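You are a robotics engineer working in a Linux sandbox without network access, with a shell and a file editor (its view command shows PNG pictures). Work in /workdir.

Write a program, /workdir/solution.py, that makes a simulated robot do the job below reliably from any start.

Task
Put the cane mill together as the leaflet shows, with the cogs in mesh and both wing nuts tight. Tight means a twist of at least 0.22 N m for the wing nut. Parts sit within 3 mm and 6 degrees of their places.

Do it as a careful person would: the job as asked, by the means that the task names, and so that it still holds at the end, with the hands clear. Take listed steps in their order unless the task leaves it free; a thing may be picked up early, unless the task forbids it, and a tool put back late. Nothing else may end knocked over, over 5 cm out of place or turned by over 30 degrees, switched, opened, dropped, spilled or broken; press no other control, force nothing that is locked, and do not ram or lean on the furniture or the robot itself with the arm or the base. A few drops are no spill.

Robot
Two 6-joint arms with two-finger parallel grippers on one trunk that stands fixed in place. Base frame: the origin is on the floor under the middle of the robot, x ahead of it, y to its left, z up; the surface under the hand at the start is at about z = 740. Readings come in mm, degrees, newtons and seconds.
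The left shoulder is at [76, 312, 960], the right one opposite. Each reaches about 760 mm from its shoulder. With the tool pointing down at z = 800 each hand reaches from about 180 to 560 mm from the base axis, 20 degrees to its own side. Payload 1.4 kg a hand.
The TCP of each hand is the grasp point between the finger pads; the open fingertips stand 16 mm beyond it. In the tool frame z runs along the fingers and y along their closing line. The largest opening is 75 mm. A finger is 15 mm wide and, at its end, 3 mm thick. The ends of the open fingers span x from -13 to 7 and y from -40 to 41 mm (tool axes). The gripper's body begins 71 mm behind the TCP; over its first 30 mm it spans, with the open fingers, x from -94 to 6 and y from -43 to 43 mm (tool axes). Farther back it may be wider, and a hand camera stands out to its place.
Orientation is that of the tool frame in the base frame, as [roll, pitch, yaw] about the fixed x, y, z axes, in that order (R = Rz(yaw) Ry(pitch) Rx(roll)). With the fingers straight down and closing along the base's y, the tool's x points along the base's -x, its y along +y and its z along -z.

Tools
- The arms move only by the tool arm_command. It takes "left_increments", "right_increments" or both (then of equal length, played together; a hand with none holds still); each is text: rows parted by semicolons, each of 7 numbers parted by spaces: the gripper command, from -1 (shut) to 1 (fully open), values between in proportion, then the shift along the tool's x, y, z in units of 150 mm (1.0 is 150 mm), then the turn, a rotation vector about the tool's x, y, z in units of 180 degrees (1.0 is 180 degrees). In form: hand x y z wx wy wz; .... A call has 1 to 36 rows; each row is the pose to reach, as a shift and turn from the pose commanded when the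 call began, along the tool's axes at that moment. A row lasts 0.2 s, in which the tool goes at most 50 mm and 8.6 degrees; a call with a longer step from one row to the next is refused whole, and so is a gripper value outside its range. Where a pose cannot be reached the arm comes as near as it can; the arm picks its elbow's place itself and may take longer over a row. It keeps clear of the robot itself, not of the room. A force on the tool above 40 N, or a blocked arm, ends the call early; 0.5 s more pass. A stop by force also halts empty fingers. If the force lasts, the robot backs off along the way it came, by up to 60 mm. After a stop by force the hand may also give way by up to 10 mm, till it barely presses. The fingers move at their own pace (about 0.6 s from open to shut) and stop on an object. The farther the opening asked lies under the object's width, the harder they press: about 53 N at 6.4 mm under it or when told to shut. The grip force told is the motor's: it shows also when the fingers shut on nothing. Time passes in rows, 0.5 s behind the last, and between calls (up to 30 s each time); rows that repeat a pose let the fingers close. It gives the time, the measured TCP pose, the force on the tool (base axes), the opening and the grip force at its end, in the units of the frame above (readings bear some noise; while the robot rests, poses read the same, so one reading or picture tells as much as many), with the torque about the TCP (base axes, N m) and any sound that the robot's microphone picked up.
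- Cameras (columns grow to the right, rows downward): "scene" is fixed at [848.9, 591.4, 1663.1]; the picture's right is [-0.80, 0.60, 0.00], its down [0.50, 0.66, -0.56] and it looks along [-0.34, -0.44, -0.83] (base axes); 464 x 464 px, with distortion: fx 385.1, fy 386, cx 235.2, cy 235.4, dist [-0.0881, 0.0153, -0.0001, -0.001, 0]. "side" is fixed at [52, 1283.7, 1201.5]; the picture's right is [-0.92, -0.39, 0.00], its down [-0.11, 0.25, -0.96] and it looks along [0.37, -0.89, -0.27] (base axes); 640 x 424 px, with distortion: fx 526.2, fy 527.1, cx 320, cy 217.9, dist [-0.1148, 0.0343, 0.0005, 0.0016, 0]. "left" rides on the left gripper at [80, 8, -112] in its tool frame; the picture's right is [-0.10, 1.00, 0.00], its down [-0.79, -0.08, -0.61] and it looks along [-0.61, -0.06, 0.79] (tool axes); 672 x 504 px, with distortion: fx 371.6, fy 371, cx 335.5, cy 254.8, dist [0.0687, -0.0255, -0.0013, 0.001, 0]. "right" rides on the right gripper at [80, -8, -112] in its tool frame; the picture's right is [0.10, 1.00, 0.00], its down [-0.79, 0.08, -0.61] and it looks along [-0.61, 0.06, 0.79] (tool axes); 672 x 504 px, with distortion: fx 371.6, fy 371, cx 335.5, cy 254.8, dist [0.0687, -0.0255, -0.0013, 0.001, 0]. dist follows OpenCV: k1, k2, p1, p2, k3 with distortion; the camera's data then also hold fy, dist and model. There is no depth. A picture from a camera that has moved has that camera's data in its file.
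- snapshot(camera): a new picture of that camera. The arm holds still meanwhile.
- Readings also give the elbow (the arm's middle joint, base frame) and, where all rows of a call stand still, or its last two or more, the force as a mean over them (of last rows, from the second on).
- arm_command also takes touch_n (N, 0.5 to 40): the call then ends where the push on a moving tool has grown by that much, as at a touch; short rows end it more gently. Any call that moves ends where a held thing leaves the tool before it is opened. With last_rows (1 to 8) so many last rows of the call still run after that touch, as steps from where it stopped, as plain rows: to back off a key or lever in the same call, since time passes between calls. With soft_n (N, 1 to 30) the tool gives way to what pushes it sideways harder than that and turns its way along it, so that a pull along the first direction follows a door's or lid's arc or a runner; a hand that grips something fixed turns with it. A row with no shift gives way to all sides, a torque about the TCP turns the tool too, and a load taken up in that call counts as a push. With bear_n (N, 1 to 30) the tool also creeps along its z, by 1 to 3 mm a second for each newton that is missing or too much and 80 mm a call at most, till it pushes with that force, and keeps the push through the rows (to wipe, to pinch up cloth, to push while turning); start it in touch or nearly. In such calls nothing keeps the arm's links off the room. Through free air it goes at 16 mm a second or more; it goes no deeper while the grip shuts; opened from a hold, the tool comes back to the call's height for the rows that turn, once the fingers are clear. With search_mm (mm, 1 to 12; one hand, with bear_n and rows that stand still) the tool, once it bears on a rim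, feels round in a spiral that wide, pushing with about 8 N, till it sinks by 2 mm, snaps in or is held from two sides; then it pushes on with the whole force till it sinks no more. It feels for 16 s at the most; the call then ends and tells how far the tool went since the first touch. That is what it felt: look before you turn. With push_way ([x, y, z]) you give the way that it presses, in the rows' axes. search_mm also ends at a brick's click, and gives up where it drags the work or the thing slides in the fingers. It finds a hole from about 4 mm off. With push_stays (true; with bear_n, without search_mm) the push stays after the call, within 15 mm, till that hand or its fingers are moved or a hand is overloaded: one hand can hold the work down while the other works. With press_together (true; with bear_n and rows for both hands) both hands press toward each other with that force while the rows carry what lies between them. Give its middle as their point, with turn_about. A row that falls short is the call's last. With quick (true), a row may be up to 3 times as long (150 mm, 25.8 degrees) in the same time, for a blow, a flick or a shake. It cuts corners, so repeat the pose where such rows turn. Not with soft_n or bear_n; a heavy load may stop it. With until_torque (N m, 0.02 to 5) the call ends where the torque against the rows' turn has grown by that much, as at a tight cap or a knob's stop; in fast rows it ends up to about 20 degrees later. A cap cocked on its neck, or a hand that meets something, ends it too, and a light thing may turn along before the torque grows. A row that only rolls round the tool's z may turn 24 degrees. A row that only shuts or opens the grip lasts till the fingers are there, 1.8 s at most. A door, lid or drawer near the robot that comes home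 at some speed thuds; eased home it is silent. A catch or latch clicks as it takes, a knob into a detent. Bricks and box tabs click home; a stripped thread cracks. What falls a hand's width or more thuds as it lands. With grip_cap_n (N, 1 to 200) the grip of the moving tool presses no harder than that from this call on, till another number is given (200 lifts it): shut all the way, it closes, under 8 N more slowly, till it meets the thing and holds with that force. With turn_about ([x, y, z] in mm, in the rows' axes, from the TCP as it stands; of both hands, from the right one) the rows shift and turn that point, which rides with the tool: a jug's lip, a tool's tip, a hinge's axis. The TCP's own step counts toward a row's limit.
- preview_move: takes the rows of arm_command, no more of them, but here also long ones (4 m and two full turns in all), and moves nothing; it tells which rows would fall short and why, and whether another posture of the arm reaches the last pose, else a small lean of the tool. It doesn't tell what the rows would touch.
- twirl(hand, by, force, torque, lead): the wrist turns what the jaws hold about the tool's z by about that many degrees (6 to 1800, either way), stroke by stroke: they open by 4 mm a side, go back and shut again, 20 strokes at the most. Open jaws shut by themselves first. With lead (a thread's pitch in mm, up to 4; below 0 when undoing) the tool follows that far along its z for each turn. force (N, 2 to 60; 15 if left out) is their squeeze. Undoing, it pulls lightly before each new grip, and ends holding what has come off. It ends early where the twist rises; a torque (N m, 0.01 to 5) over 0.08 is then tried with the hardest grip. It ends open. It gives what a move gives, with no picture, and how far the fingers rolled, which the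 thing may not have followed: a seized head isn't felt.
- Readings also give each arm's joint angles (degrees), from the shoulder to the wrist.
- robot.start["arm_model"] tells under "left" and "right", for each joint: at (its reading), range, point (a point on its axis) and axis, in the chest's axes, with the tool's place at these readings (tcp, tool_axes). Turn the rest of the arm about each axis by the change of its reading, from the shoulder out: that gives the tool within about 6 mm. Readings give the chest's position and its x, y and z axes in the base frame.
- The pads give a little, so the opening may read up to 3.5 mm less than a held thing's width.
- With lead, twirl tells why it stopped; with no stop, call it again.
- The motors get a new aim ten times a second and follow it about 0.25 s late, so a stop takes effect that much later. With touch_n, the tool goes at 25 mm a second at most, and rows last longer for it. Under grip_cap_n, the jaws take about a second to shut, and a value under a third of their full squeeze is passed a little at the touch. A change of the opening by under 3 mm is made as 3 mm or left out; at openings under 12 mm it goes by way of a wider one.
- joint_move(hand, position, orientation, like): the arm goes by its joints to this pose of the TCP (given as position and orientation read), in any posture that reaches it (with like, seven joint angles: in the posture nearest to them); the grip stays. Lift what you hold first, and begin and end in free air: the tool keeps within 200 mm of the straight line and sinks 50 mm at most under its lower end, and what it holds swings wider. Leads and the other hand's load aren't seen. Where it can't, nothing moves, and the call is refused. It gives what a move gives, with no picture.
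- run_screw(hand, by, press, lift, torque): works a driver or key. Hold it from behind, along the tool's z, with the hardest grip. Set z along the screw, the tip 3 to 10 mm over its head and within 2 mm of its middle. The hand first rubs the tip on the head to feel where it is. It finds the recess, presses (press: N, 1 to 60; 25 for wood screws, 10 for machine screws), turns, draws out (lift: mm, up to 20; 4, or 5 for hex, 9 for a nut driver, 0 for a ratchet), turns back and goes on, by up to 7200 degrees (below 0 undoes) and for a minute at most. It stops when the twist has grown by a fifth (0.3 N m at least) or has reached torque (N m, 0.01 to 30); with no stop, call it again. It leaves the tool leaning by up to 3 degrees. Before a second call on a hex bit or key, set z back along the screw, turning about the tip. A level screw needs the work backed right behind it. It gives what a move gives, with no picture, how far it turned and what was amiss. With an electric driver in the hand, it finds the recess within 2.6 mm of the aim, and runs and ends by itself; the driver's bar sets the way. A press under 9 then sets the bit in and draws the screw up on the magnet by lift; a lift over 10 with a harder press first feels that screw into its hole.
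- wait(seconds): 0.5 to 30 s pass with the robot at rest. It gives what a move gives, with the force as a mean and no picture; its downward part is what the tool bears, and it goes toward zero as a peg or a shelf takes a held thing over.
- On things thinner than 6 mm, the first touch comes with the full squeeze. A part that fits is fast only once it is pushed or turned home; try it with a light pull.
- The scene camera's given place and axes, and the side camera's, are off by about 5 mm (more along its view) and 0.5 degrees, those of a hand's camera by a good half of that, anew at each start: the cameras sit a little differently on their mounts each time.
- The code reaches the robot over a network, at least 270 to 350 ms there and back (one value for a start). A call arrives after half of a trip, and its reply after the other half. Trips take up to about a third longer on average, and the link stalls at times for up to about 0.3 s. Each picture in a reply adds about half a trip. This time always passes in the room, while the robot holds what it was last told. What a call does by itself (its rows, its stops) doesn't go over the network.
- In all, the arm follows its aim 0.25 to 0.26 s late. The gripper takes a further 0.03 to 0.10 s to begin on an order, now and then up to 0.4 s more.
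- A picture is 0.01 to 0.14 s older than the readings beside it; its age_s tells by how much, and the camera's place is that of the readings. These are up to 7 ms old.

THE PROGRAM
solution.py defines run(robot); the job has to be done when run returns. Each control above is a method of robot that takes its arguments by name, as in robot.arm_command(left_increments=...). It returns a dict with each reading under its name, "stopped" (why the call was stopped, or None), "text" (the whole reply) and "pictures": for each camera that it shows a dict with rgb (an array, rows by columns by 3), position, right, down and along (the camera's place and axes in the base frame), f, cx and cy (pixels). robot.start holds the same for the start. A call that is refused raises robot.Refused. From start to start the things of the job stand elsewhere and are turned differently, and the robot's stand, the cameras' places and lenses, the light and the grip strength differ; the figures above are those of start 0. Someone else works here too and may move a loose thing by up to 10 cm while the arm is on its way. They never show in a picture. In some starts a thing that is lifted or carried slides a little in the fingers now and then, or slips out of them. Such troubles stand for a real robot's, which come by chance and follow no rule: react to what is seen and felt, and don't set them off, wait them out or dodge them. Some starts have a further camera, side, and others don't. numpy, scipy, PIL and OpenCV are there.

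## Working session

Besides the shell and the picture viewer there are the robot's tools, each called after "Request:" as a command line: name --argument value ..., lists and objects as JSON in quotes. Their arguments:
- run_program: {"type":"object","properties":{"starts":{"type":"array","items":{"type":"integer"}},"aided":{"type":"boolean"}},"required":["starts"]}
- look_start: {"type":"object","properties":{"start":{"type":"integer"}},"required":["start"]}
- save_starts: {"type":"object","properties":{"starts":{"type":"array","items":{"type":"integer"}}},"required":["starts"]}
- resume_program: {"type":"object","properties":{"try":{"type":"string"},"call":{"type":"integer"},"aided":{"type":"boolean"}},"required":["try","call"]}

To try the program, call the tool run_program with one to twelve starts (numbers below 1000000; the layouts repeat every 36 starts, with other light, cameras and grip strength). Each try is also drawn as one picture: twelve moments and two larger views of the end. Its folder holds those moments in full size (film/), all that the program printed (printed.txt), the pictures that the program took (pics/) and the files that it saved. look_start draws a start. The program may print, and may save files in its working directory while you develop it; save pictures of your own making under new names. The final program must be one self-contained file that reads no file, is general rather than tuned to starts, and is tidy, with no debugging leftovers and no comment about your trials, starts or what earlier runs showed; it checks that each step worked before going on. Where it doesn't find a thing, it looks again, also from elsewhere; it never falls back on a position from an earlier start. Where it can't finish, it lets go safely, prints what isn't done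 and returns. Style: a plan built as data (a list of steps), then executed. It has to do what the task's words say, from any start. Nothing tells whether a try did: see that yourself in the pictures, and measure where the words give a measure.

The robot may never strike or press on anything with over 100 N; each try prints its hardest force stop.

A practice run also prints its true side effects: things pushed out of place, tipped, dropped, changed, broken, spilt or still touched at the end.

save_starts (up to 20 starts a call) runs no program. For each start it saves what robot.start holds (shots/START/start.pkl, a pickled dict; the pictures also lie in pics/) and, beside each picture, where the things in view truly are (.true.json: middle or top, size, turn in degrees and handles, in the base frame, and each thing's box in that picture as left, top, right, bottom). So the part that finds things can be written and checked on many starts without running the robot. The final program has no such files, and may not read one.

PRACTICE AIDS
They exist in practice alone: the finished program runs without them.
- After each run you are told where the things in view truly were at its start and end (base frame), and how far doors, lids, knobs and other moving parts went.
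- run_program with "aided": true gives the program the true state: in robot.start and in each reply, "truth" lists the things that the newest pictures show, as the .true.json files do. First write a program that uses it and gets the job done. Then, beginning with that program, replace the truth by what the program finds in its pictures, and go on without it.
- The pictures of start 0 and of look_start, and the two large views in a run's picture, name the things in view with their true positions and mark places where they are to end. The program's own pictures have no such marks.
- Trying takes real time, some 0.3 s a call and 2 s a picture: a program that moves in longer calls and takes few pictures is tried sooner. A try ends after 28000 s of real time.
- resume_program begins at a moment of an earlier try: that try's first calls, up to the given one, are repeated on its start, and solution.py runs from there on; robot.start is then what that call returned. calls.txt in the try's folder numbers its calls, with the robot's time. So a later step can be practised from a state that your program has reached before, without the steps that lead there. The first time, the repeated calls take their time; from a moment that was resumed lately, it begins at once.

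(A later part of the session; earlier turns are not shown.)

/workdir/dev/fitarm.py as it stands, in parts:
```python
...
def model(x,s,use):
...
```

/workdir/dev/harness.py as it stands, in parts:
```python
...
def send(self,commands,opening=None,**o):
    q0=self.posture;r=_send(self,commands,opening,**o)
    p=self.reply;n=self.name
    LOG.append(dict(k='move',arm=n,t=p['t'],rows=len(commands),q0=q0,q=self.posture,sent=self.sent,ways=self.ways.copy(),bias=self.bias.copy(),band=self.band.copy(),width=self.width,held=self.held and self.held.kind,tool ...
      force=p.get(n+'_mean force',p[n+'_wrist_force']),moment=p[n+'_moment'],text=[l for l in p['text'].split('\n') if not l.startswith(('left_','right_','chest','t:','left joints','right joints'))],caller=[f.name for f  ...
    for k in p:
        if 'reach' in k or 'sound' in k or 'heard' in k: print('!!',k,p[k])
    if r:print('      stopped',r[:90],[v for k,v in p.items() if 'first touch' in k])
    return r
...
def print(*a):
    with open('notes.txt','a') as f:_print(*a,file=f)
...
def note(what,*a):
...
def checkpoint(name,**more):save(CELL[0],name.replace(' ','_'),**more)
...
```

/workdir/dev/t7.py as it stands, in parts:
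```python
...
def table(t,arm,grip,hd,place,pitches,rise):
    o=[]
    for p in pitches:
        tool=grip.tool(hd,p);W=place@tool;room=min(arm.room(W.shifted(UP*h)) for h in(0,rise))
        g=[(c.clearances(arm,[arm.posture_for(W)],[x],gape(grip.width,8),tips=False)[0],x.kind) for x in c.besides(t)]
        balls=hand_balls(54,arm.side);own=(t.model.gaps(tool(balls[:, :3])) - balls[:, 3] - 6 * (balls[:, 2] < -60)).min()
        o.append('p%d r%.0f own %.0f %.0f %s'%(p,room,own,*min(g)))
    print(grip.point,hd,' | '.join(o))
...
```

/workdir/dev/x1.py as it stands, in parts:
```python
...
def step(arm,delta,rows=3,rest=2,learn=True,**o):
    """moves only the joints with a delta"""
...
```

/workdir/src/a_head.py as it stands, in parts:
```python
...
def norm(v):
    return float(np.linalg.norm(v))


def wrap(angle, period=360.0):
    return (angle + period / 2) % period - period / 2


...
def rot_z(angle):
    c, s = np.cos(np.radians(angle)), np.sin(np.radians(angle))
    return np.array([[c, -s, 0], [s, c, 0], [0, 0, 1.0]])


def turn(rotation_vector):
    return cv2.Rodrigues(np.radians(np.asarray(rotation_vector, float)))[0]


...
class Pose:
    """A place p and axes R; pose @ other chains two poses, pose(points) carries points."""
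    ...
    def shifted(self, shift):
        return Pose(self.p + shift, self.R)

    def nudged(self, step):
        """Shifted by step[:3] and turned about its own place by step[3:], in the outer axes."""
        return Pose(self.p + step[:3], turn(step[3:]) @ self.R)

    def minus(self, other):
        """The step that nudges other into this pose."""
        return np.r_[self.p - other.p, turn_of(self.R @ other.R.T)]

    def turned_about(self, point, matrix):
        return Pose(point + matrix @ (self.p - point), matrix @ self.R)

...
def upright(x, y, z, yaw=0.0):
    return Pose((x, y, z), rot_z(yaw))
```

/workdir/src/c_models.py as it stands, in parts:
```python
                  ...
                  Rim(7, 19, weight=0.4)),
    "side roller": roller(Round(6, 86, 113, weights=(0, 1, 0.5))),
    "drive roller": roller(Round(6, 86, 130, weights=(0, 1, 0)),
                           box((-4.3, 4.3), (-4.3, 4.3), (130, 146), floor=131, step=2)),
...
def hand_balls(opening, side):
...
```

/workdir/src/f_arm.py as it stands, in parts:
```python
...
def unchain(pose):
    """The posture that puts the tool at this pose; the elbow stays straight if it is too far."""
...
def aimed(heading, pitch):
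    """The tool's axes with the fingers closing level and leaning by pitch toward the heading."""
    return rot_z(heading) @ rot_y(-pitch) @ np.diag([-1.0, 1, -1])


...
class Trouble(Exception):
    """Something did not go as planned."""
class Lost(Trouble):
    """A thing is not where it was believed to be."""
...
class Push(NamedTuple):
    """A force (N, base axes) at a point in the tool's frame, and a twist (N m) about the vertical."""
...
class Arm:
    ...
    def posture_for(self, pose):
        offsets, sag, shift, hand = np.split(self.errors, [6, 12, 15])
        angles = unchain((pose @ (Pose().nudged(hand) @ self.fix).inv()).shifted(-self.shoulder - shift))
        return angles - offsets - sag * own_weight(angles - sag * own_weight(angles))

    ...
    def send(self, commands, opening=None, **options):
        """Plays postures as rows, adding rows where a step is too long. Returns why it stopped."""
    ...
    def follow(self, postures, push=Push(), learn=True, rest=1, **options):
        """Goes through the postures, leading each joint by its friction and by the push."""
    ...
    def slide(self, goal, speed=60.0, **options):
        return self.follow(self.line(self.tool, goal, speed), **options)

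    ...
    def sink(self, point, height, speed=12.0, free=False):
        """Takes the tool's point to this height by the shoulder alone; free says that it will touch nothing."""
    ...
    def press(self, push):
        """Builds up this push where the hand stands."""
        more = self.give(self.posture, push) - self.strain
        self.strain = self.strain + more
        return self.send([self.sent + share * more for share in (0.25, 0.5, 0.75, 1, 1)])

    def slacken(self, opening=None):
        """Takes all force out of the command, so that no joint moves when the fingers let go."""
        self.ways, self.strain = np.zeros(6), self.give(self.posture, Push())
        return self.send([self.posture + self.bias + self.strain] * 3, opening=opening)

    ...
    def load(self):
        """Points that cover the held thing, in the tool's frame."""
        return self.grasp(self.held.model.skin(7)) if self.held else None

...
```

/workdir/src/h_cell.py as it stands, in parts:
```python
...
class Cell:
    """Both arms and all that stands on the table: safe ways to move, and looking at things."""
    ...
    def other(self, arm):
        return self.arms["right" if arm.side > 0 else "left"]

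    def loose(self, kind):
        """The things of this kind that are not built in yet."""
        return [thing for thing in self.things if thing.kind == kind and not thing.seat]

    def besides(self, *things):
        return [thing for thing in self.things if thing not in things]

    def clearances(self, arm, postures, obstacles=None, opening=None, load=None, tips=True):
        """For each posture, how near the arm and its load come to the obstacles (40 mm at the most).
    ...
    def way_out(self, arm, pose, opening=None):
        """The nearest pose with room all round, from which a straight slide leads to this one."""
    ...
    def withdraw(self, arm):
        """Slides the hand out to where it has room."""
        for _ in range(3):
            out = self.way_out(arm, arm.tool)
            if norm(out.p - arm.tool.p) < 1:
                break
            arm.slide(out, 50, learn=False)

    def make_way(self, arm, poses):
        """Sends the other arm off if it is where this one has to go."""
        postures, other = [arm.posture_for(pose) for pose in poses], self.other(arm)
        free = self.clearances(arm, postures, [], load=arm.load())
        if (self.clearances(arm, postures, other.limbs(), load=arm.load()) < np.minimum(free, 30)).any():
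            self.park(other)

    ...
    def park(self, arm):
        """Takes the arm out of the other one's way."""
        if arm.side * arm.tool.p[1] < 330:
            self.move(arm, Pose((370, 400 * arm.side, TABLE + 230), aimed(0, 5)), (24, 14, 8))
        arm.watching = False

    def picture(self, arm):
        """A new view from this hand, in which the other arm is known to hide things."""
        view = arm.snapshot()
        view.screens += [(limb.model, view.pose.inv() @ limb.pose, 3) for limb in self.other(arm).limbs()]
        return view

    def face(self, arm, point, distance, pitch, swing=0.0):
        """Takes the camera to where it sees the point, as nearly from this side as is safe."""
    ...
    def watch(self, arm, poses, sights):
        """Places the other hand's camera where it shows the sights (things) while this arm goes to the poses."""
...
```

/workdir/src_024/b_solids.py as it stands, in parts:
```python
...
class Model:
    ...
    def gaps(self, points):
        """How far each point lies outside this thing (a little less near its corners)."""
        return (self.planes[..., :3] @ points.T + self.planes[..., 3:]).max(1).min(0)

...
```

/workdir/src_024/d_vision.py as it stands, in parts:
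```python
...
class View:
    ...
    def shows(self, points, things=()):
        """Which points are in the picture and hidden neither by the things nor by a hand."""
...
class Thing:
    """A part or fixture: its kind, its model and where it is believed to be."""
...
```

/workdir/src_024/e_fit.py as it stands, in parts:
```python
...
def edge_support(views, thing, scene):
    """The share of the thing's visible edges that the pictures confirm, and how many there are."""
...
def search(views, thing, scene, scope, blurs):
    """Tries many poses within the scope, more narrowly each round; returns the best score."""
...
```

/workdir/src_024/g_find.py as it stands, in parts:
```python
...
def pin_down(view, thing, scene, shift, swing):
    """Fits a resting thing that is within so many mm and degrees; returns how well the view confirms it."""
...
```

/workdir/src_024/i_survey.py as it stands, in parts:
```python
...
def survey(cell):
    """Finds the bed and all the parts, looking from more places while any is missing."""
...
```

View /workdir/start0/pics/000_scene.png

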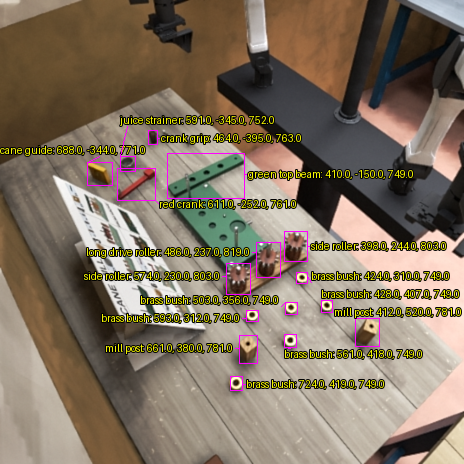

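View /workdir/runs/024_start36/film.png

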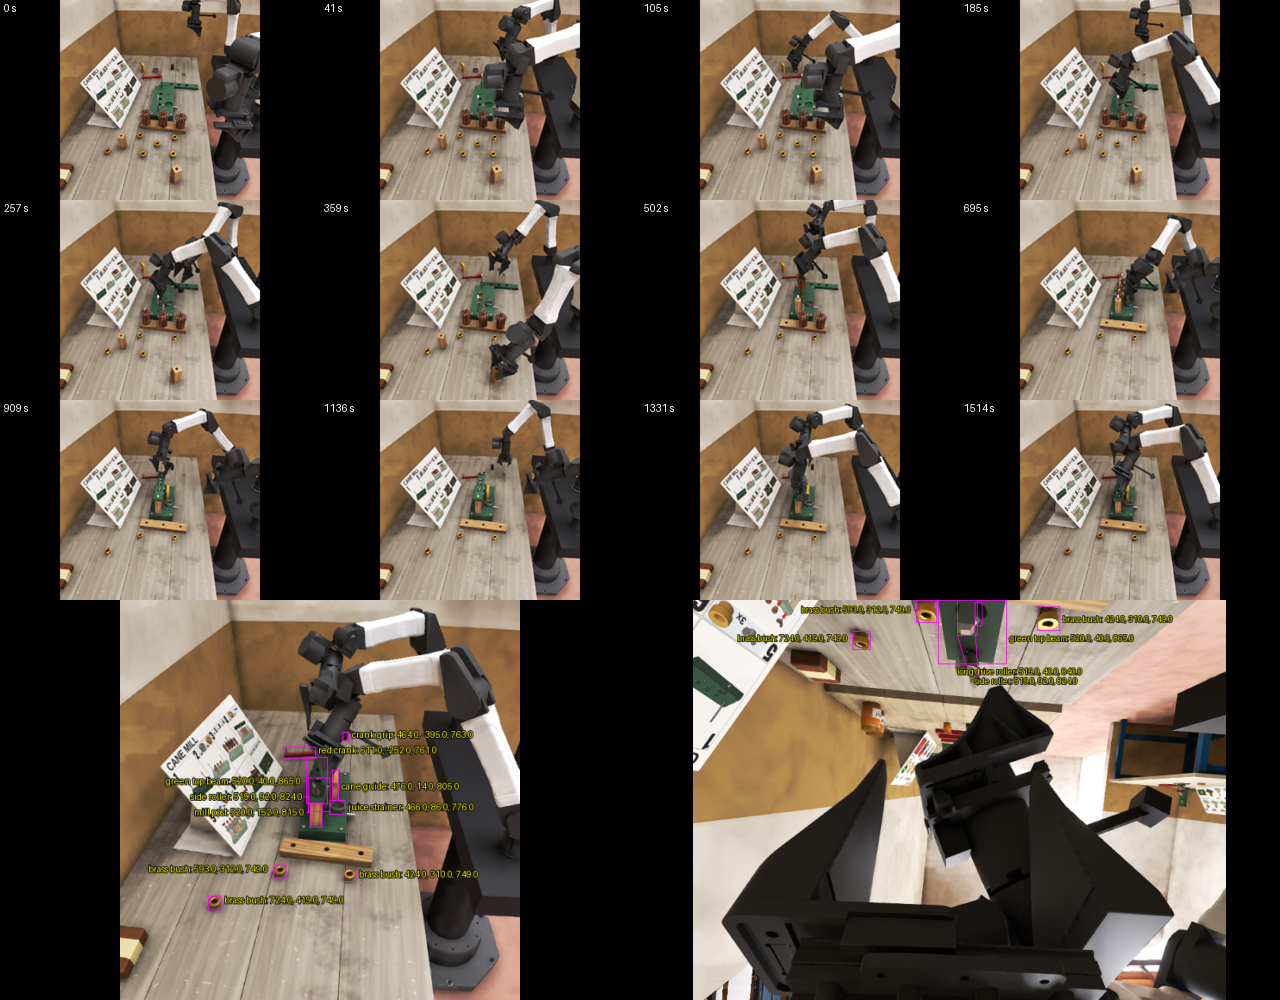

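```bash
cd /workdir/dev; cat > /tmp/bias.py <<'EOF'
import re,glob,numpy as np
out={}
for f in sorted(glob.glob('/workdir/runs/024_*/notes.txt')):
    arm=None;step=None;first=True;a=None
    for l in open(f):
        if not l.startswith(' '):step=l.strip();first=True
        m=re.search(r'plan True (\w+)',l)
        if m:arm=m.group(1)
        if ' aimed ' in l: a=np.array(re.search(r'\[(.*?)\]',l).group(1).split(),float)
        if ' sunk ' in l and step!='beam':
            d=np.array(re.search(r'\[(.*?)\]',l).group(1).split(),float)
            r=np.array([.49,.87] if arm=='left' else [-.59,.8]);t=np.array([-r[1],r[0]])
            out.setdefault(step.split()[-1],[]).append([d[:2]@r,d[:2]@t*(1 if arm=='left' else -1),d[2],a[2]])
for k,v in out.items():print(k,len(v),np.mean(v,0).round(2),np.std(v,0).round(2))
EOF
python3 /tmp/bias.py; for s in 49 66; do echo == $s; tail -22 /workdir/runs/024_start$s/notes.txt | cut -c1-170; done
```

```text
strainer 7 [-0.86  0.62  6.63 19.66] [0.35 0.58 1.57 1.52]
bush 25 [-0.89  0.13  9.88 20.22] [0.92 0.58 1.77 3.29]
post 18 [-3.0000e-01 -2.0000e-02  1.1272e+02  1.2290e+02] [0.6  0.62 1.86 3.15]
roller 20 [-0.62  0.47 13.83 25.34] [1.04 0.77 1.51 4.19]
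guide 11 [ 0.06  0.04 10.05 21.3 ] [1.98 1.   2.4  2.57]
nut 13 [-0.39 -0.05  5.15 13.28] [0.78 0.74 2.   3.56]
== 49
survey 36 [519.   44.7 774. ] 21 []
strainer
    36 78 plan True right 4.6 [ 3.2  2.7 -9.1] 0.0 0.0 18.0
    45 121 took 41.8 [-0.2  0.1 -2.1] [0.3 0.  1.2]
TROUBLE the strainer has slipped out of the fingers 46
TROUBLE the strainer has slipped out of the fingers 46
real 198 cpu 35 MB 361
== 66
survey 34 [515.4  41.9 774. ] 21 []
strainer
    34 77 plan True right 4.4 [ 3.2  2.7 -9.1] 0.0 0.0 18.0
    44 120 took 42.2 [ 0.3  0.5 -1.8] [ 0.6 -0.1  1. ]
    48 135 staged [ 1.1  1.5 31.3] [ 0.3 -0.4  0.4] F [-2.9 -3.2 -0.3]
    51 138 looked [ 2.5 -1.2 15.2] [-0.1 -0.6 -0. ] F [-1.3 -1.7  1.3]
    53 146 aimed 0.5 0.0 [-1.2  1.7 16.6] [0.2 0.3 0.2] F [0.4 0.7 0.6]
    54 148 sunk [ 0.7 -0.5  7.9] [-0.4 -0.3  0.2] F [-0.7 -1.5  0.4]
    55 150 pressed [ 1.7 -1.   2.9] [-0.6 -0.7  0.1] F [-1.1 -1.2  5.6]
    56 152 home [0.5 0.5 0.7] [ 0.1  0.3 -0.2] F [2.4 1.8 0.4]
    60 155 left [-0.3  0.6 -1.  -0.3  0.3 -0. ] 0.8 0.2 0.1 0.2
left lower bush
    60 155 plan True left 4.0 [ 2.4 -0.9 -9.7] 0.0 0.0 17.0
    70 183 took 26.6 [ 0.2  0.7 -1.7] [-0.1 -0.1  0.9]
    76 206 staged [ -1.  -19.8  43.5] [ 0.1 -0.3  0.2] F [-4.1  2.1 -0.5]
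    80 212 looked [ 1.7 -2.9 21.5] [-1.   0.4 -0.2] F [-3.1  1.2 -0.4]
TROUBLE the bush has slipped out of the fingers 81
TROUBLE the bush has slipped out of the fingers 81
real 332 cpu 46 MB 362
```

```bash
cd /workdir; cat > src/j_grasp.py <<'EOF'
# ---------------------------------------------------------------------------- taking a thing

END, TIP, PAD = (0, 0, 13), (0, 0, 9), (-3, 0, 1)       # places between the fingers, in the tool's frame
SQUARE, LENGTHWISE, CROSSWISE = (0, 90, 180, 270), (0, 180), (90, 270)


class Grip(NamedTuple):
    """A way to hold a thing: its point lies at the pad, across the width. A rough one will not do for fitting."""
    point: tuple
    width: float
    pad: tuple
    headings: tuple = tuple(range(0, 360, 10))      # of the hand, in the thing's frame
    cost: float = 0.0
    rough: bool = False

    def tool(self, heading, pitch):
        """The tool's pose in the thing's frame."""
        R = aimed(heading, pitch)
        return Pose(self.point - R @ self.pad, R)


GRIPS = {
    "bush": [Grip((0, 0, 17), 28, TIP), Grip((0, 0, 2.5), 20, TIP, cost=3, rough=True)],
    "side roller": [Grip((0, 0, 104), 12, PAD)],
    "drive roller": [Grip((0, 0, 106), 12, PAD)],
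    "post": [Grip((0, 0, 56), 30, PAD, SQUARE), Grip((0, 0, 68), 30, PAD, SQUARE, 1), Grip((0, 0, 60), 30, TIP, SQUARE, 3)],
    "beam": [Grip((x, 0, 11), 44, TIP, LENGTHWISE, abs(x) / 6, abs(x) > 20) for x in (0, -15, 15, -35, 35, -60, 60)],
    "guide": [Grip((0, 0, 48), 66, PAD, CROSSWISE), Grip((0, 0, 48), 14, PAD, LENGTHWISE),
              *[Grip((0, y, 45), 66, TIP, CROSSWISE, 3, True) for y in (-4, 4)]],
    "strainer": [Grip((0, 0, 18), 44, TIP), Grip((0, 0, 21), 44, TIP, cost=1), Grip((0, 0, 8), 44, TIP, cost=3, rough=True)],
    "crank": [Grip((0, 0, 14), 26, TIP, LENGTHWISE), Grip((0, 0, 22.5), 26, TIP, CROSSWISE, 2),
              Grip((60, 0, 9), 16, TIP, LENGTHWISE, 3)],
    "grip": [Grip((0, 0, 26), 25, PAD), Grip((0, 0, 28), 25, TIP, cost=3)],
    "wing nut": [Grip((0, 0, 10), 16.4, TIP, LENGTHWISE),
                 *[Grip((0, y, 15), 43, END, CROSSWISE, 3, True) for y in (-3, 3)]],
}


class Hold(NamedTuple):
    """A plan for one hand to carry a thing: the tool in the thing's frame, and where the thing goes."""
    cost: float
    arm: Arm
    thing: Thing
    grip: Grip
    tool: Pose
    goal: Pose


def gape(width, spare):
    return min(75.0, width + 2 * spare)


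def plan_hold(cell, arm, thing, start, goal, step=None):
    """The best way for this arm to carry the thing from start to the goal: a step's place, or one on the table."""
    rise, let_go = (max(step.entry, step.via[2]), step.let_go) if step else (20.0, 0.0)
    ends, others = (start, goal.shifted(UP * let_go)), cell.besides(thing)

    @functools.lru_cache(None)
    def strain(end, grip, heading, pitch):
        tool = ends[end] @ grip.tool(heading, pitch)
        if abs(tool.R[2, 1]) > 0.12 or tool.R[2, 2] > -0.3 or tool.R[2, 0] > 0.65:
            return np.inf
        *_, lean, roll = unchain(tool.shifted(-arm.shoulder))
        if abs(roll) > HIGHEST[5] + 5:
            return np.inf
        room = min(arm.room(tool.shifted(UP * height)) for height in (0, rise + 18 - let_go if end else 50))
        return np.inf if room < 1 else 30 / (room + 1) + abs(roll) / 40 + abs(lean) / 25 + 2.2 * abs(tool.R[2, 0] / tool.R[2, 2])

    @functools.lru_cache(None)
    def squeeze(end, grip, heading, pitch):
        balls, tool = hand_balls(2 * round(gape(grip.width, 5) / 2), arm.side), grip.tool(heading, pitch)
        if (thing.model.gaps(tool(balls[:, :3])) - balls[:, 3] - 6 * (balls[:, 2] < -60)).min() < 1:
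            return np.inf
        postures = [arm.posture_for((ends[end] @ tool).shifted(UP * height)) for height in (0, 12, 25, 45)]
        opening = gape(grip.width, 4 if end else 8)
        gap = cell.clearances(arm, postures, others, opening, tips=False).min()
        return np.inf if gap < 1.5 or cell.clearances(arm, postures[:1], others, opening)[0] < -2 else 24 / min(gap, 12) - 2

    ways, period = [], PERIODS.get(thing.kind, 10) if goal.tilt < 45 else 360
    grips = [grip for grip in GRIPS[thing.kind] if not (step and grip.rough)]
    for grip, pitch in itertools.product(grips, range(-180, 180, 5)):
        for heading in grip.headings:
            first = grip.cost + strain(0, grip, heading, pitch)
            spins = range(0, 360, period if thing.kind in PERIODS else 10)
            for spin in spins if first < np.inf else ():
                cost = first + strain(1, grip, (heading + spin) % 360, pitch)
                ways += [(cost, grip, heading, pitch, spin)] * int(cost < np.inf)
    best, least = None, np.inf
    for cost, grip, heading, pitch, spin in sorted(ways, key=lambda way: way[0]):
        if cost < least:
            cost += squeeze(0, grip, heading, pitch)
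        if cost < least:
            cost += squeeze(1, grip, (heading + spin) % 360, pitch)
        if cost < least:
            best, least = Hold(cost, arm, thing, grip, grip.tool(heading, pitch), goal @ upright(0, 0, 0, spin)), cost
    return best


def cheapest(holds):
    return min(filter(None, holds), key=lambda hold: hold.cost, default=None)


def close_on(arm, goal):
    """From just over it, brings the open fingers to the goal pose."""
    arm.aim(TIP, goal, 1.5)
    for short in (2.0, 0.3, 0.0):
        if arm.tool(TIP)[2] - goal(TIP)[2] > 1.3:
            arm.sink(TIP, goal(TIP)[2] + short, free=short > 1)


def seize(cell, hold):
    """Goes over the thing, looks at it from near and from nearer, and grips it."""
    arm, thing, width = hold.arm, hold.thing, hold.grip.width
    others, spin = cell.besides(thing), thing.kind in PERIODS or thing.pose.tilt > 45

    def over(height):
        return (thing.pose @ hold.tool).shifted(UP * height)

    cell.make_way(arm, [over(0)])
    cell.go(arm, cell.way_out(arm, over(60), gape(width, 14)), opening=gape(width, 14), rest=2)
    support = pin_down(cell.picture(arm), thing, others, 8, 8 * spin)
    note("far", support)
    if support < 0.3:
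        raise Lost(thing, "is not where it was")
    arm.slide(over(25), opening=gape(width, 8), rest=2)
    view = cell.picture(arm)
    fit([view], [thing], others, {thing: loose(2, 2, 2, 0.2, 0.2, 2 * spin)}, (4, 3, 2, 1.5, 1, 1))
    note("near", confirmation(view, thing, others))
    if confirmation(view, thing, others) < 0.45 * support:
        raise Lost(thing, "has been moved")
    arm.slide(over(10), 40, rest=2)
    close_on(arm, over(0))
    grasp = arm.tool.inv() @ thing.pose
    arm.grip(0, grip_cap_n=200)
    if abs(arm.width - width + 1) > 3.5:
        arm.slacken(gape(max(width, arm.width), 8))
        arm.slide(over(60), 40, learn=False)
        raise Lost(thing, "was missed by the fingers")
    point = grasp(hold.grip.point)
    if len(hold.grip.headings) <= len(SQUARE):
        grasp = grasp.turned_about(point, turn(np.degrees(np.cross(grasp.R @ hold.tool.R[:, 1], (0, 1, 0)))))
    arm.held, arm.grasp, arm.span = thing, grasp.shifted((0, -point[1], 0)), arm.width


def lift(cell, arm):
    """Raises the held thing straight up until it is free of all others."""
    others, skin = cell.besides(arm.held), arm.tool(arm.load())
    for rise in (48, 70, 100, 130):
        if min(other.model.gaps(other.pose.inv()(skin + UP * rise)).min() for other in others) > 3:
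            break
    arm.slide(arm.tool.shifted(UP * rise), 40, learn=False)


def let_go(cell, arm, pose):
    """Opens the fingers as far as there is room, and rises till the camera shows the thing."""
    thing, spares = arm.held, (10, 8, 6, 4)
    roomy = [cell.clearances(arm, [arm.posture], opening=gape(arm.width, spare), tips=False)[0] > 3 for spare in spares]
    arm.held, thing.pose = None, pose
    arm.slacken(gape(arm.width, spares[np.argmax(roomy[:-1] + [True])]))
    top = thing.pose(thing.model.corners)[:, 2].max()
    arm.slide(arm.tool.shifted(UP * max(top + 30 - arm.tool.p[2], 25)), 50, rest=2, learn=False)


EOF
cat > src/k_put.py <<'EOF'
# ----------------------------------------------------------------------------- fitting a part

class Step(NamedTuple):
    """One piece of work on one part."""
    name: str
    work: Callable
    kind: str
    place: Pose             # in the bed's frame
    entry: float = 0.0      # how far over its place the part begins to go in
    onto: tuple = ()        # the earlier steps whose parts it meets, from the first to the last
    via: tuple = (0, 0, 0)  # a point that it has to come by, counted from its place
    let_go: float = 0.0     # how far over its place it may be let go
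    twist: float = 0.0      # how far it is turned to the right before it is let go
    hands: tuple = ("left", "right")


YAW_PLAY = {"post": 2.0, "side roller": 3.0, "drive roller": 1.5, "guide": 0.7, "beam": 0.3, "crank": 1.0}
TRIES = 10


def shifted_goal(cell, step, goal, which=0):
    """The goal, moved along with one of the parts that the thing has to meet."""
    if not step.onto:
        return goal
    part, mouth = cell.built[step.onto[which]], goal.p + UP * step.entry
    move = part.pose @ part.seat.inv()
    return goal.nudged(np.r_[(move(mouth) - mouth)[:2], 0, 0, 0, move.yaw * (step.kind == "crank")])


def receivers(cell, step):
    """The parts that the step has to meet, and how far each may have moved."""
    parts = [cell.built[name] for name in step.onto]
    return {part: loose(0.5, 0.5, 0.3, *[0.05 if part.kind == "beam" else 0.4] * 2,
                        {"beam": 0.3, "bush": 0}.get(part.kind, 3)) for part in parts}


def lowest_hold(cell, arm, goal, entry):
    """How far over the goal the hand has to let go so that it touches nothing."""
    heights = np.arange(0, entry, 1.0)[:12]
    postures = [arm.posture_for(goal.shifted(UP * height) @ arm.grasp.inv()) for height in heights]
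    return heights[np.argmax(np.r_[cell.clearances(arm, postures)[:-1] > 0, True])]


def feel_in(cell, arm, step, seat, count):
    """From just over its place, lowers the held thing into it; tells whether it got to the bottom.

    Each further try aims a little to another side, and the later ones also feel round for the hole.
    """
    mouth, goal, entry = shifted_goal(cell, step, seat), shifted_goal(cell, step, seat, -1), step.entry
    floor, outward = lowest_hold(cell, arm, goal, entry), (goal.p - arm.shoulder) * (1, 1, 0)
    offset = (0.4 * np.eye(3) + 0.7 * min(count, 2) * rot_z(137 * count - 137)) @ outward / norm(outward)

    def height():
        return (arm.tool @ arm.grasp).p[2] - goal.p[2]

    def push(force):
        return Push(-force * UP, arm.grasp.p)

    miss = arm.aim(arm.grasp.p, mouth.shifted(offset + UP * entry) @ arm.grasp.inv(), 0.7, YAW_PLAY.get(step.kind))
    note("aimed", miss, floor, mouth)
    arm.sink(arm.grasp.p, goal.p[2] + entry - 3)
    note("sunk", mouth)
    arm.press(push(5))
    note("pressed", mouth)
    if count >= 3 and count % 2 and height() > entry - 4.5:
        arm.send([arm.sent] * 2, bear_n=4, search_mm=5, push_way=list(-arm.tool.R[2]))
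        note("searched", mouth)
    for again, force in enumerate((3, 6, 6)):
        if again and floor + 4 < height() < entry - 4.5:
            cell.look(arm)
            note("stuck", goal)
            arm.slide(goal.shifted(UP * (height() + 2)) @ arm.grasp.inv(), 20, learn=False)
        if floor + 2 + 2 * (again > 1) < height() < entry - 4.5:
            arm.slide(goal.shifted(UP * (floor - 2)) @ arm.grasp.inv(), 45, push=push(force), learn=False)
            note("home", goal)
    return height() < min(floor + 4, entry - 4.5) and norm(((arm.tool @ arm.grasp).p - goal.p)[:2]) < 7


def bring(cell, arm, step, goal):
    """Carries the held thing to over its goal, with the other hand's camera looking on."""
    via = cell.bed.pose.R @ (*step.via[:2], max(step.via[2], step.entry))
    ends = [goal.shifted(shift) @ arm.grasp.inv() for shift in (via + 22 * UP, 0 * UP)]
    cell.make_way(arm, ends)
    cell.go(arm, cell.way_out(arm, ends[0]), rest=2)
    cell.watch(arm, ends, [Thing(step.kind, goal.shifted(UP * (step.entry + 10))), *receivers(cell, step)])
    cell.look(arm)
    note("staged", goal)
    near = shifted_goal(cell, step, goal).shifted(via + 12 * UP) @ arm.grasp.inv()
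    if any(step.via) or norm((arm.tool.p - near.p)[:2]) > 10:
        arm.slide(near, 30, rest=2, learn=False)


def in_place(cell, step, thing):
    """Whether the thing sits in the step's place; how it is turned counts where pegs or rods decide that."""
    miss = thing.pose.minus(shifted_goal(cell, step, cell.bed.pose @ step.place, -1))
    return (norm(miss[:3]) < 3.5 and thing.pose.tilt < 6
            and (thing.kind not in ("guide", "beam") or abs(wrap(miss[5], 180)) < 5))


def check_seat(cell, arm, thing, entry):
    """Looks where the thing that the arm has let go has come to rest."""
    views, goal, found = cell.look(arm), thing.pose, []
    for rise, aside in ((0, 0), (4, 0), (8, 0), (entry, 0), (0, 18), (entry, 12)):
        thing.pose = goal.shifted(UP * rise)
        if aside:
            search(views, thing, cell.things, loose(aside, aside, 0, 0, 0, 10 * (thing.kind in PERIODS)), (10, 6, 4, 2))
        fit(views, [thing], cell.things, {thing: loose(1, 1, 2, 1, 1, 3 * (thing.kind in PERIODS))}, (4, 3, 2, 1.5, 1, 1))
        found.append((edge_support(views, thing, cell.things)[0] - 0.08 * (rise + aside > 0), thing.pose))
    support, thing.pose = max(found, key=lambda pair: pair[0])
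    note("left", thing.pose.minus(goal), tuple(pair[0] for pair in found))
    if support < 0.36:
        thing.pose = goal
        raise Lost(thing, "is not to be seen in its place")


def put(cell, arm, step, seat):
    """Carries the held thing to its seat, fits it there, lets go and looks how it sits."""
    thing = arm.held
    bring(cell, arm, step, seat)
    for count in range(TRIES):
        arm.slide(shifted_goal(cell, step, seat).shifted(UP * (step.entry + 10)) @ arm.grasp.inv(), 30, rest=2, learn=False)
        cell.look(arm, receivers(cell, step))
        note("looked", shifted_goal(cell, step, seat), *[thing.pose.minus(thing.seat) for thing in receivers(cell, step)])
        if feel_in(cell, arm, step, seat, count):
            break
        arm.slide(arm.tool.shifted(UP * (seat.p[2] + step.entry + 20 - (arm.tool @ arm.grasp).p[2])), 40, learn=False)
    else:
        raise Trouble(f"the {thing.kind} does not go into its place")
    goal = shifted_goal(cell, step, seat, -1)
    if step.twist:
        arm.follow(arm.arc(arm.tool, goal.p, -step.twist, 35), Push(-4 * UP, arm.grasp.p), learn=False)
        goal = Pose(goal.p, rot_z((arm.tool @ arm.grasp).yaw))
        note("twisted", goal)
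    let_go(cell, arm, goal)
    check_seat(cell, arm, thing, step.entry)


EOF
cat > src/l_relay.py <<'EOF'
# ------------------------------------------------------------- setting a part down on the way

def resting_places(cell, thing, stance, period):
    """Poses in this stance, turned in various ways, on free table near the middle."""
    others, skin = cell.besides(thing), thing.model.skin(9)
    spots = sorted(itertools.product(range(330, 640, 20), range(-440, 441, 40)),
                   key=lambda spot: norm(np.subtract(spot, cell.bed.pose((0, -155, 0))[:2]) * (1.5, 1)))
    for yaw in range(0, period, 30):
        turned = upright(0, 0, TABLE, cell.bed.pose.yaw + yaw) @ stance
        for spot in spots:
            pose = turned.shifted((*(spot - turned(thing.model.middle)[:2]), 0))
            points = pose(skin)
            if points[:, 0].min() > NEAR_EDGE + 25 and all(
                    other.model.gaps(other.pose.inv()(points)).min() > 28 for other in others):
                yield pose
                break


def plan_carry(cell, step, things):
    """The next carry of one of the things, and whether it leads to the step's place or to a stop on the table.

    At a stop the thing changes hands, is turned, or is stood up by a quarter turn.
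    """
    def to_place(thing, start):
        return cheapest(plan_hold(cell, cell.arms[hand], thing, start, cell.bed.pose @ step.place, step)
                        for hand in step.hands)

    direct = cheapest(to_place(thing, thing.pose) for thing in things)
    if direct and direct.cost < 13:
        return direct, True
    for thing, stance in itertools.product(things, STANCES[step.kind][step.kind.endswith("roller"):2]):
        if stance.tilt > 45 > thing.pose.tilt:
            continue
        stops = list(resting_places(cell, thing, stance, 360 if stance.tilt > 45 else PERIODS.get(thing.kind, 30)))
        costs = [getattr(to_place(thing, stop), "cost", 50) for stop in stops]
        for k in np.argsort(costs):
            if costs[k] < (direct.cost - 4 if direct else 50 + (thing.pose.tilt > 45)):
                hold = cheapest(plan_hold(cell, arm, thing, thing.pose, stops[k]) for arm in cell.arms.values())
                if hold:
                    return hold, False
    if not direct:
        raise Trouble(f"no hand can carry the {step.kind} to its place")
    return direct, True


def set_down(cell, arm, goal):
    """Carries the held thing to the goal on the table and lets go of it there."""
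    thing, tool = arm.held, goal @ arm.grasp.inv()
    cell.make_way(arm, [tool])
    cell.go(arm, cell.way_out(arm, tool.shifted(UP * 40)))
    arm.slide(tool.shifted(UP * 14), 50, learn=False)
    arm.slide(tool.shifted(UP * -2), 15, push=Push(-1.5 * UP), learn=False)
    note("down", goal)
    let_go(cell, arm, goal)
    support = pin_down(cell.picture(arm), thing, cell.besides(thing), 8, 8)
    note("rests", support, thing.pose.minus(goal))
    if support < 0.35:
        raise Lost(thing, "has not stayed where it was set down")


def set_aside(cell, arm):
    """Frees the hand by setting what it holds on the table."""
    thing = arm.held
    for stance in STANCES[thing.kind]:
        for pose in resting_places(cell, thing, stance, 360):
            tool = pose @ arm.grasp.inv()
            if arm.room(tool) > 3 and cell.clearances(arm, [arm.posture_for(tool)], cell.besides(thing), 75)[0] > 0:
                return set_down(cell, arm, pose)


def fit_part(cell, step):
    """Builds in a part of the step's kind. One that has been dropped is taken first."""
    for _ in range(7):
        things = sorted(cell.loose(step.kind), key=lambda thing: thing.pose.p[0])
        for thing in things:
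            if in_place(cell, step, thing):
                seat, period = cell.bed.pose @ step.place, PERIODS.get(thing.kind, 1)
                thing.seat = seat @ upright(0, 0, 0, period * round((thing.pose.yaw - seat.yaw) / period))
                return thing
        strays = [thing for thing in things if thing.pose.tilt > 10 or thing.pose.p[2] > TABLE + 12]
        hold, direct = plan_carry(cell, step, strays or things[:3])
        note("plan", direct, hold.arm.name, hold.cost, (hold.goal @ hold.tool).R[:, 2] * 10, hold.grip.point)
        seize(cell, hold)
        lift(cell, hold.arm)
        note("took", hold.arm.width, np.array(hold.arm.reply[hold.arm.name + "_wrist_force"]), hold.arm.grasp.inv().p - hold.tool.p)
        checkpoint(step.name + "_held", goal=hold.goal)
        if direct:
            put(cell, hold.arm, step, hold.goal)
        else:
            set_down(cell, hold.arm, hold.goal)
    raise Trouble(f"the {step.kind} cannot be brought to its place")


# ------------------------------------------------------------------- turning a part in its place

def find_turn(views, thing, scene, spins):
    """Fits a thing that may have turned about its axis by one of these angles; returns how well it shows."""
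    start, found = thing.pose, []
    for spin in spins:
        thing.pose = start @ upright(0, 0, 0, spin)
        fit(views, [thing], scene, {thing: loose(0.6, 0.6, 1, 0, 0, 8)}, (6, 4, 3, 2, 1.5, 1))
        found.append((edge_support(views, thing, scene)[0] - 0.0005 * abs(spin), thing.pose))
        if found[-1][0] > 0.6:
            break
    support, thing.pose = max(found, key=lambda pair: pair[0])
    return support


def square_up(cell, step):
    """Looks how a part that is built in is turned, and turns it till it stands as the leaflet shows."""
    thing, riders = cell.built[step.onto[0]], [cell.built[name] for name in step.onto[1:]]
    seat, period = cell.bed.pose @ step.place, PERIODS[step.kind]
    spins = sorted(range(-min(period // 2, 60), min(period // 2, 60) + 1, 3 if period > 180 else 15), key=abs)
    for _ in range(4):
        before = thing.pose
        view = cell.face(cell.arms[step.hands[0]], thing.pose(thing.model.middle), 230, 20)
        support = find_turn([view], thing, cell.besides(*riders), spins)
        for rider in riders:
            rider.pose = thing.pose @ before.inv() @ rider.pose
        angle = wrap(seat.yaw - thing.pose.yaw, period)
        note("square", support, angle)
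        if abs(angle) < 3.5:
            return thing
        hold = cheapest(plan_hold(cell, arm, thing, thing.pose, thing.pose, step) for arm in cell.arms.values())
        if not hold:
            break
        arm = hold.arm
        seize(cell, hold)
        angle = wrap(seat.yaw - (arm.tool @ arm.grasp).yaw, period)
        arm.follow(arm.arc(arm.tool, thing.pose.p, angle, 15), learn=False)
        let_go(cell, arm, Pose(thing.pose.p, rot_z((arm.tool @ arm.grasp).yaw)))
    raise Trouble(f"the {step.kind} does not stand square")


EOF
cat > src/m_nut.py <<'EOF'
# ---------------------------------------------------------------------- tightening a wing nut
# The hand cannot stand upright over a rod. It leans and goes round the rod, stroke by stroke.

SWEEP = 130.0                           # degrees of the longest stroke
NUT_GAPE, NUT_SQUEEZE = 58.0, 22.0      # the light grip gives way if the nut seats in a quick stroke
SEATED, TIGHT = 0.3, 0.55               # N m: the twist that ends a stroke, and the one that follows it


def stroke_length(wings, near_seat):
    """How far before its end a stroke begins, given how far before that end the wings point.

    Where the fingers cannot lie along the wings, they shut so that they drive the nut on, or,
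    near its seat, on the ends of the wings.
    """
    wings = (wings - 30) % 180 + 30
    return wings if wings < SWEEP else wings - 84 if near_seat else SWEEP


def tighten(cell, step):
    """Runs a wing nut down its rod, and twists it until it is tight."""
    arm, nut, axis = cell.arms[step.hands[0]], cell.built[step.onto[0]], cell.bed.pose(step.place.p)
    last = np.degrees(np.arctan2(*(axis - arm.shoulder)[1::-1])) - SWEEP / 2

    def height():
        return nut.pose.p[2] - axis[2]

    def hand(heading, pitch, rise=0.0):
        return upright(*axis, heading) @ Grip((0, 0, max(height() + 8.5, 10) + rise), 0, TIP).tool(0, pitch)

    def heading():
        return wrap(arm.tool.yaw + 180)

    def first():
        return last + stroke_length(nut.pose.yaw - last, height() < 1.5)

    def go_round(goal, pace, **options):
        return arm.follow(arm.arc(hand(heading(), pitch), axis, goal - heading(), pace), learn=False, **options)

    def look():
        nut.pose = upright(*axis[:2], nut.pose.p[2], nut.pose.yaw)
        return find_turn(cell.look(arm), nut, cell.things, (0, 15, 30, -15, 50, 70, 90, -40, -65))

    def holds_twist():
        start = heading()
        arm.grip(0, grip_cap_n=200)
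        for share in (0.5, 0.8, 1.0):
            arm.press(Push(twist=-share * TIGHT))
            note("twist", share, heading(), arm.width, (arm.sent - arm.posture - arm.bias)[3:], np.array(arm.reply[arm.name + "_moment"]) * 100)
        return start - heading() < 6 and arm.width > 13

    pitch = next((pitch for pitch in range(15, 35, 2)
                  if min(arm.room(hand(last + turned, pitch, 5)) for turned in (0, SWEEP)) > 6), 35)
    note("pitch", pitch, last)
    cell.other(arm).watching = False
    cell.make_way(arm, [hand(last + turned, pitch) for turned in (0, SWEEP / 2, SWEEP)])
    cell.go(arm, hand(first(), pitch, 40), opening=NUT_GAPE, rest=2)
    look()
    arm.slide(hand(first(), pitch), 30, rest=2, learn=False)
    for count in range(40):
        expected = nut.pose.yaw
        support = look()
        if support < 0.15:
            break
        near_seat = height() < 1.5
        if abs(first() - heading()) > 5:
            go_round(first(), 60)
        if abs(hand(0, pitch)(TIP)[2] - arm.tool(TIP)[2]) > 3:
            arm.sink(TIP, hand(0, pitch)(TIP)[2], 25)
        begun, z0 = heading(), arm.tool(TIP) - axis
        arm.grip(0, grip_cap_n=NUT_SQUEEZE)
        width, wings = arm.width, heading() + 90 * (arm.width > 40)
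        start = heading()
        stopped = go_round(last, 14 if near_seat else 55, until_torque=SEATED, quick=not near_seat)
        note("stroke", count, support, wrap(nut.pose.yaw - expected, 180), nut.pose.p - axis, wrap(nut.pose.yaw - begun, 180), start, heading(), width, arm.width,
             np.array(arm.reply[arm.name + "_moment"]) * 100, z0, arm.tool(TIP) - axis, stopped and stopped[20:70])
        if stopped and "torque" in stopped:
            checkpoint(step.name + "_seated")
        tight = stopped and "torque" in stopped and height() < 2.5 and holds_twist()
        nut.pose = nut.pose.nudged(np.r_[0, 0, (heading() - start) / 240, 0, 0, wings + heading() - start - nut.pose.yaw])
        arm.slacken(NUT_GAPE)
        if tight:
            note("after", look(), nut.pose.p - axis)
            arm.slide(arm.tool.shifted(UP * 35), 50, learn=False)
            return nut
        go_round(first(), 70, quick=True, rest=2)
    arm.slide(arm.tool.shifted(UP * 35), 50, learn=False)
    raise Trouble("the wing nut does not get tight")


EOF
cat > src/y_plan.py <<'EOF'
# ---------------------------------------------------------------------------------- the plan

LEFT, MIDDLE, RIGHT = HOLES
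LEFT_ROD, RIGHT_ROD = RODS
PLAN = [
    Step("strainer", fit_part, "strainer", upright(*RECESS, -9), 9, let_go=3),
    Step("left lower bush", fit_part, "bush", upright(LEFT, 0, -11.3), 11.3, let_go=4),
    Step("middle lower bush", fit_part, "bush", upright(MIDDLE, 0, -11.3), 11.3, let_go=4),
    Step("right lower bush", fit_part, "bush", upright(RIGHT, 0, -11.3), 11.3, let_go=4),
    Step("right post", fit_part, "post", upright(RIGHT_ROD, 0, 0), 114),
    Step("left post", fit_part, "post", upright(LEFT_ROD, 0, 0), 114),
    Step("right roller", fit_part, "side roller", upright(RIGHT, 0, -8, 15), 15, ("right lower bush",)),
    Step("drive roller", fit_part, "drive roller", upright(MIDDLE, 0, -8), 15, ("middle lower bush",), via=(-9, 0, 0)),
    Step("left roller", fit_part, "side roller", upright(LEFT, 0, -8, 15), 15, ("left lower bush",), via=(-7, 0, 0)),
    Step("left post square", square_up, "post", upright(LEFT_ROD, 0, 0), onto=("left post",), hands=("left",)),
    Step("right post square", square_up, "post", upright(RIGHT_ROD, 0, 0), onto=("right post",), hands=("right",)),
    Step("guide", fit_part, "guide", upright(26, -44, 0), 10),
    Step("beam", fit_part, "beam", upright(0, 0, 82), 32, via=(0, 0, 56)),
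    Step("right wing nut", fit_part, "wing nut", upright(RIGHT_ROD, 0, 107.5, 160), 6.5, twist=90, hands=("right",)),
    Step("right wing nut tight", tighten, "wing nut", upright(RIGHT_ROD, 0, 100), onto=("right wing nut",), hands=("right",)),
    Step("left wing nut", fit_part, "wing nut", upright(LEFT_ROD, 0, 107.5, 115), 6.5, twist=90, hands=("left",)),
    Step("left wing nut tight", tighten, "wing nut", upright(LEFT_ROD, 0, 100), onto=("left wing nut",), hands=("left",)),
    Step("right upper bush", fit_part, "bush", upright(RIGHT, 0, 88.5), 16.5, ("right roller", "beam"), let_go=4),
    Step("middle upper bush", fit_part, "bush", upright(MIDDLE, 0, 88.5), 49.5, ("drive roller", "beam"), let_go=4),
    Step("left upper bush", fit_part, "bush", upright(LEFT, 0, 88.5), 16.5, ("left roller", "beam"), let_go=4),
    Step("crank", fit_part, "crank", upright(MIDDLE, 0, 122), 16, ("drive roller",)),
    Step("crank square", square_up, "crank", upright(MIDDLE, 0, 122), onto=("crank",), hands=("right",)),
    Step("grip", fit_part, "grip", upright(118, 0, 134), 31, ("crank",)),
    Step("crank still square", square_up, "crank", upright(MIDDLE, 0, 122), onto=("crank", "grip"), hands=("right",)),
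]


def carry_out(cell, step):
    """Does one step. After a trouble it frees the hands, finds what has gone astray and begins again."""
    for attempts_left in range(5, -1, -1):
        try:
            find_missing(cell)
            cell.built[step.name] = step.work(cell, step)
            return
        except (Trouble, cell.robot.Refused) as trouble:
            print(f"{step.name}: {trouble}")
            if not attempts_left:
                raise
            free_hands(cell)


def free_hands(cell):
    for arm in cell.arms.values():
        with contextlib.suppress(Trouble, cell.robot.Refused):
            if arm.held:
                set_aside(cell, arm)
            cell.withdraw(arm)


def run(robot):
    cell = Cell(robot)
    try:
        survey(cell)
        for step in PLAN:
            carry_out(cell, step)
    except (Trouble, robot.Refused, ArithmeticError, ValueError) as trouble:
        print(f"Giving up: {trouble}")
    free_hands(cell)
    for arm in cell.arms.values():
        with contextlib.suppress(Trouble, robot.Refused):
            cell.park(arm)
    undone = [step.name for step in PLAN if step.name not in cell.built]
    print("Not done: " + ", ".join(undone) if undone else "The cane mill is together.")
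EOF
```

```text
(no output)
```

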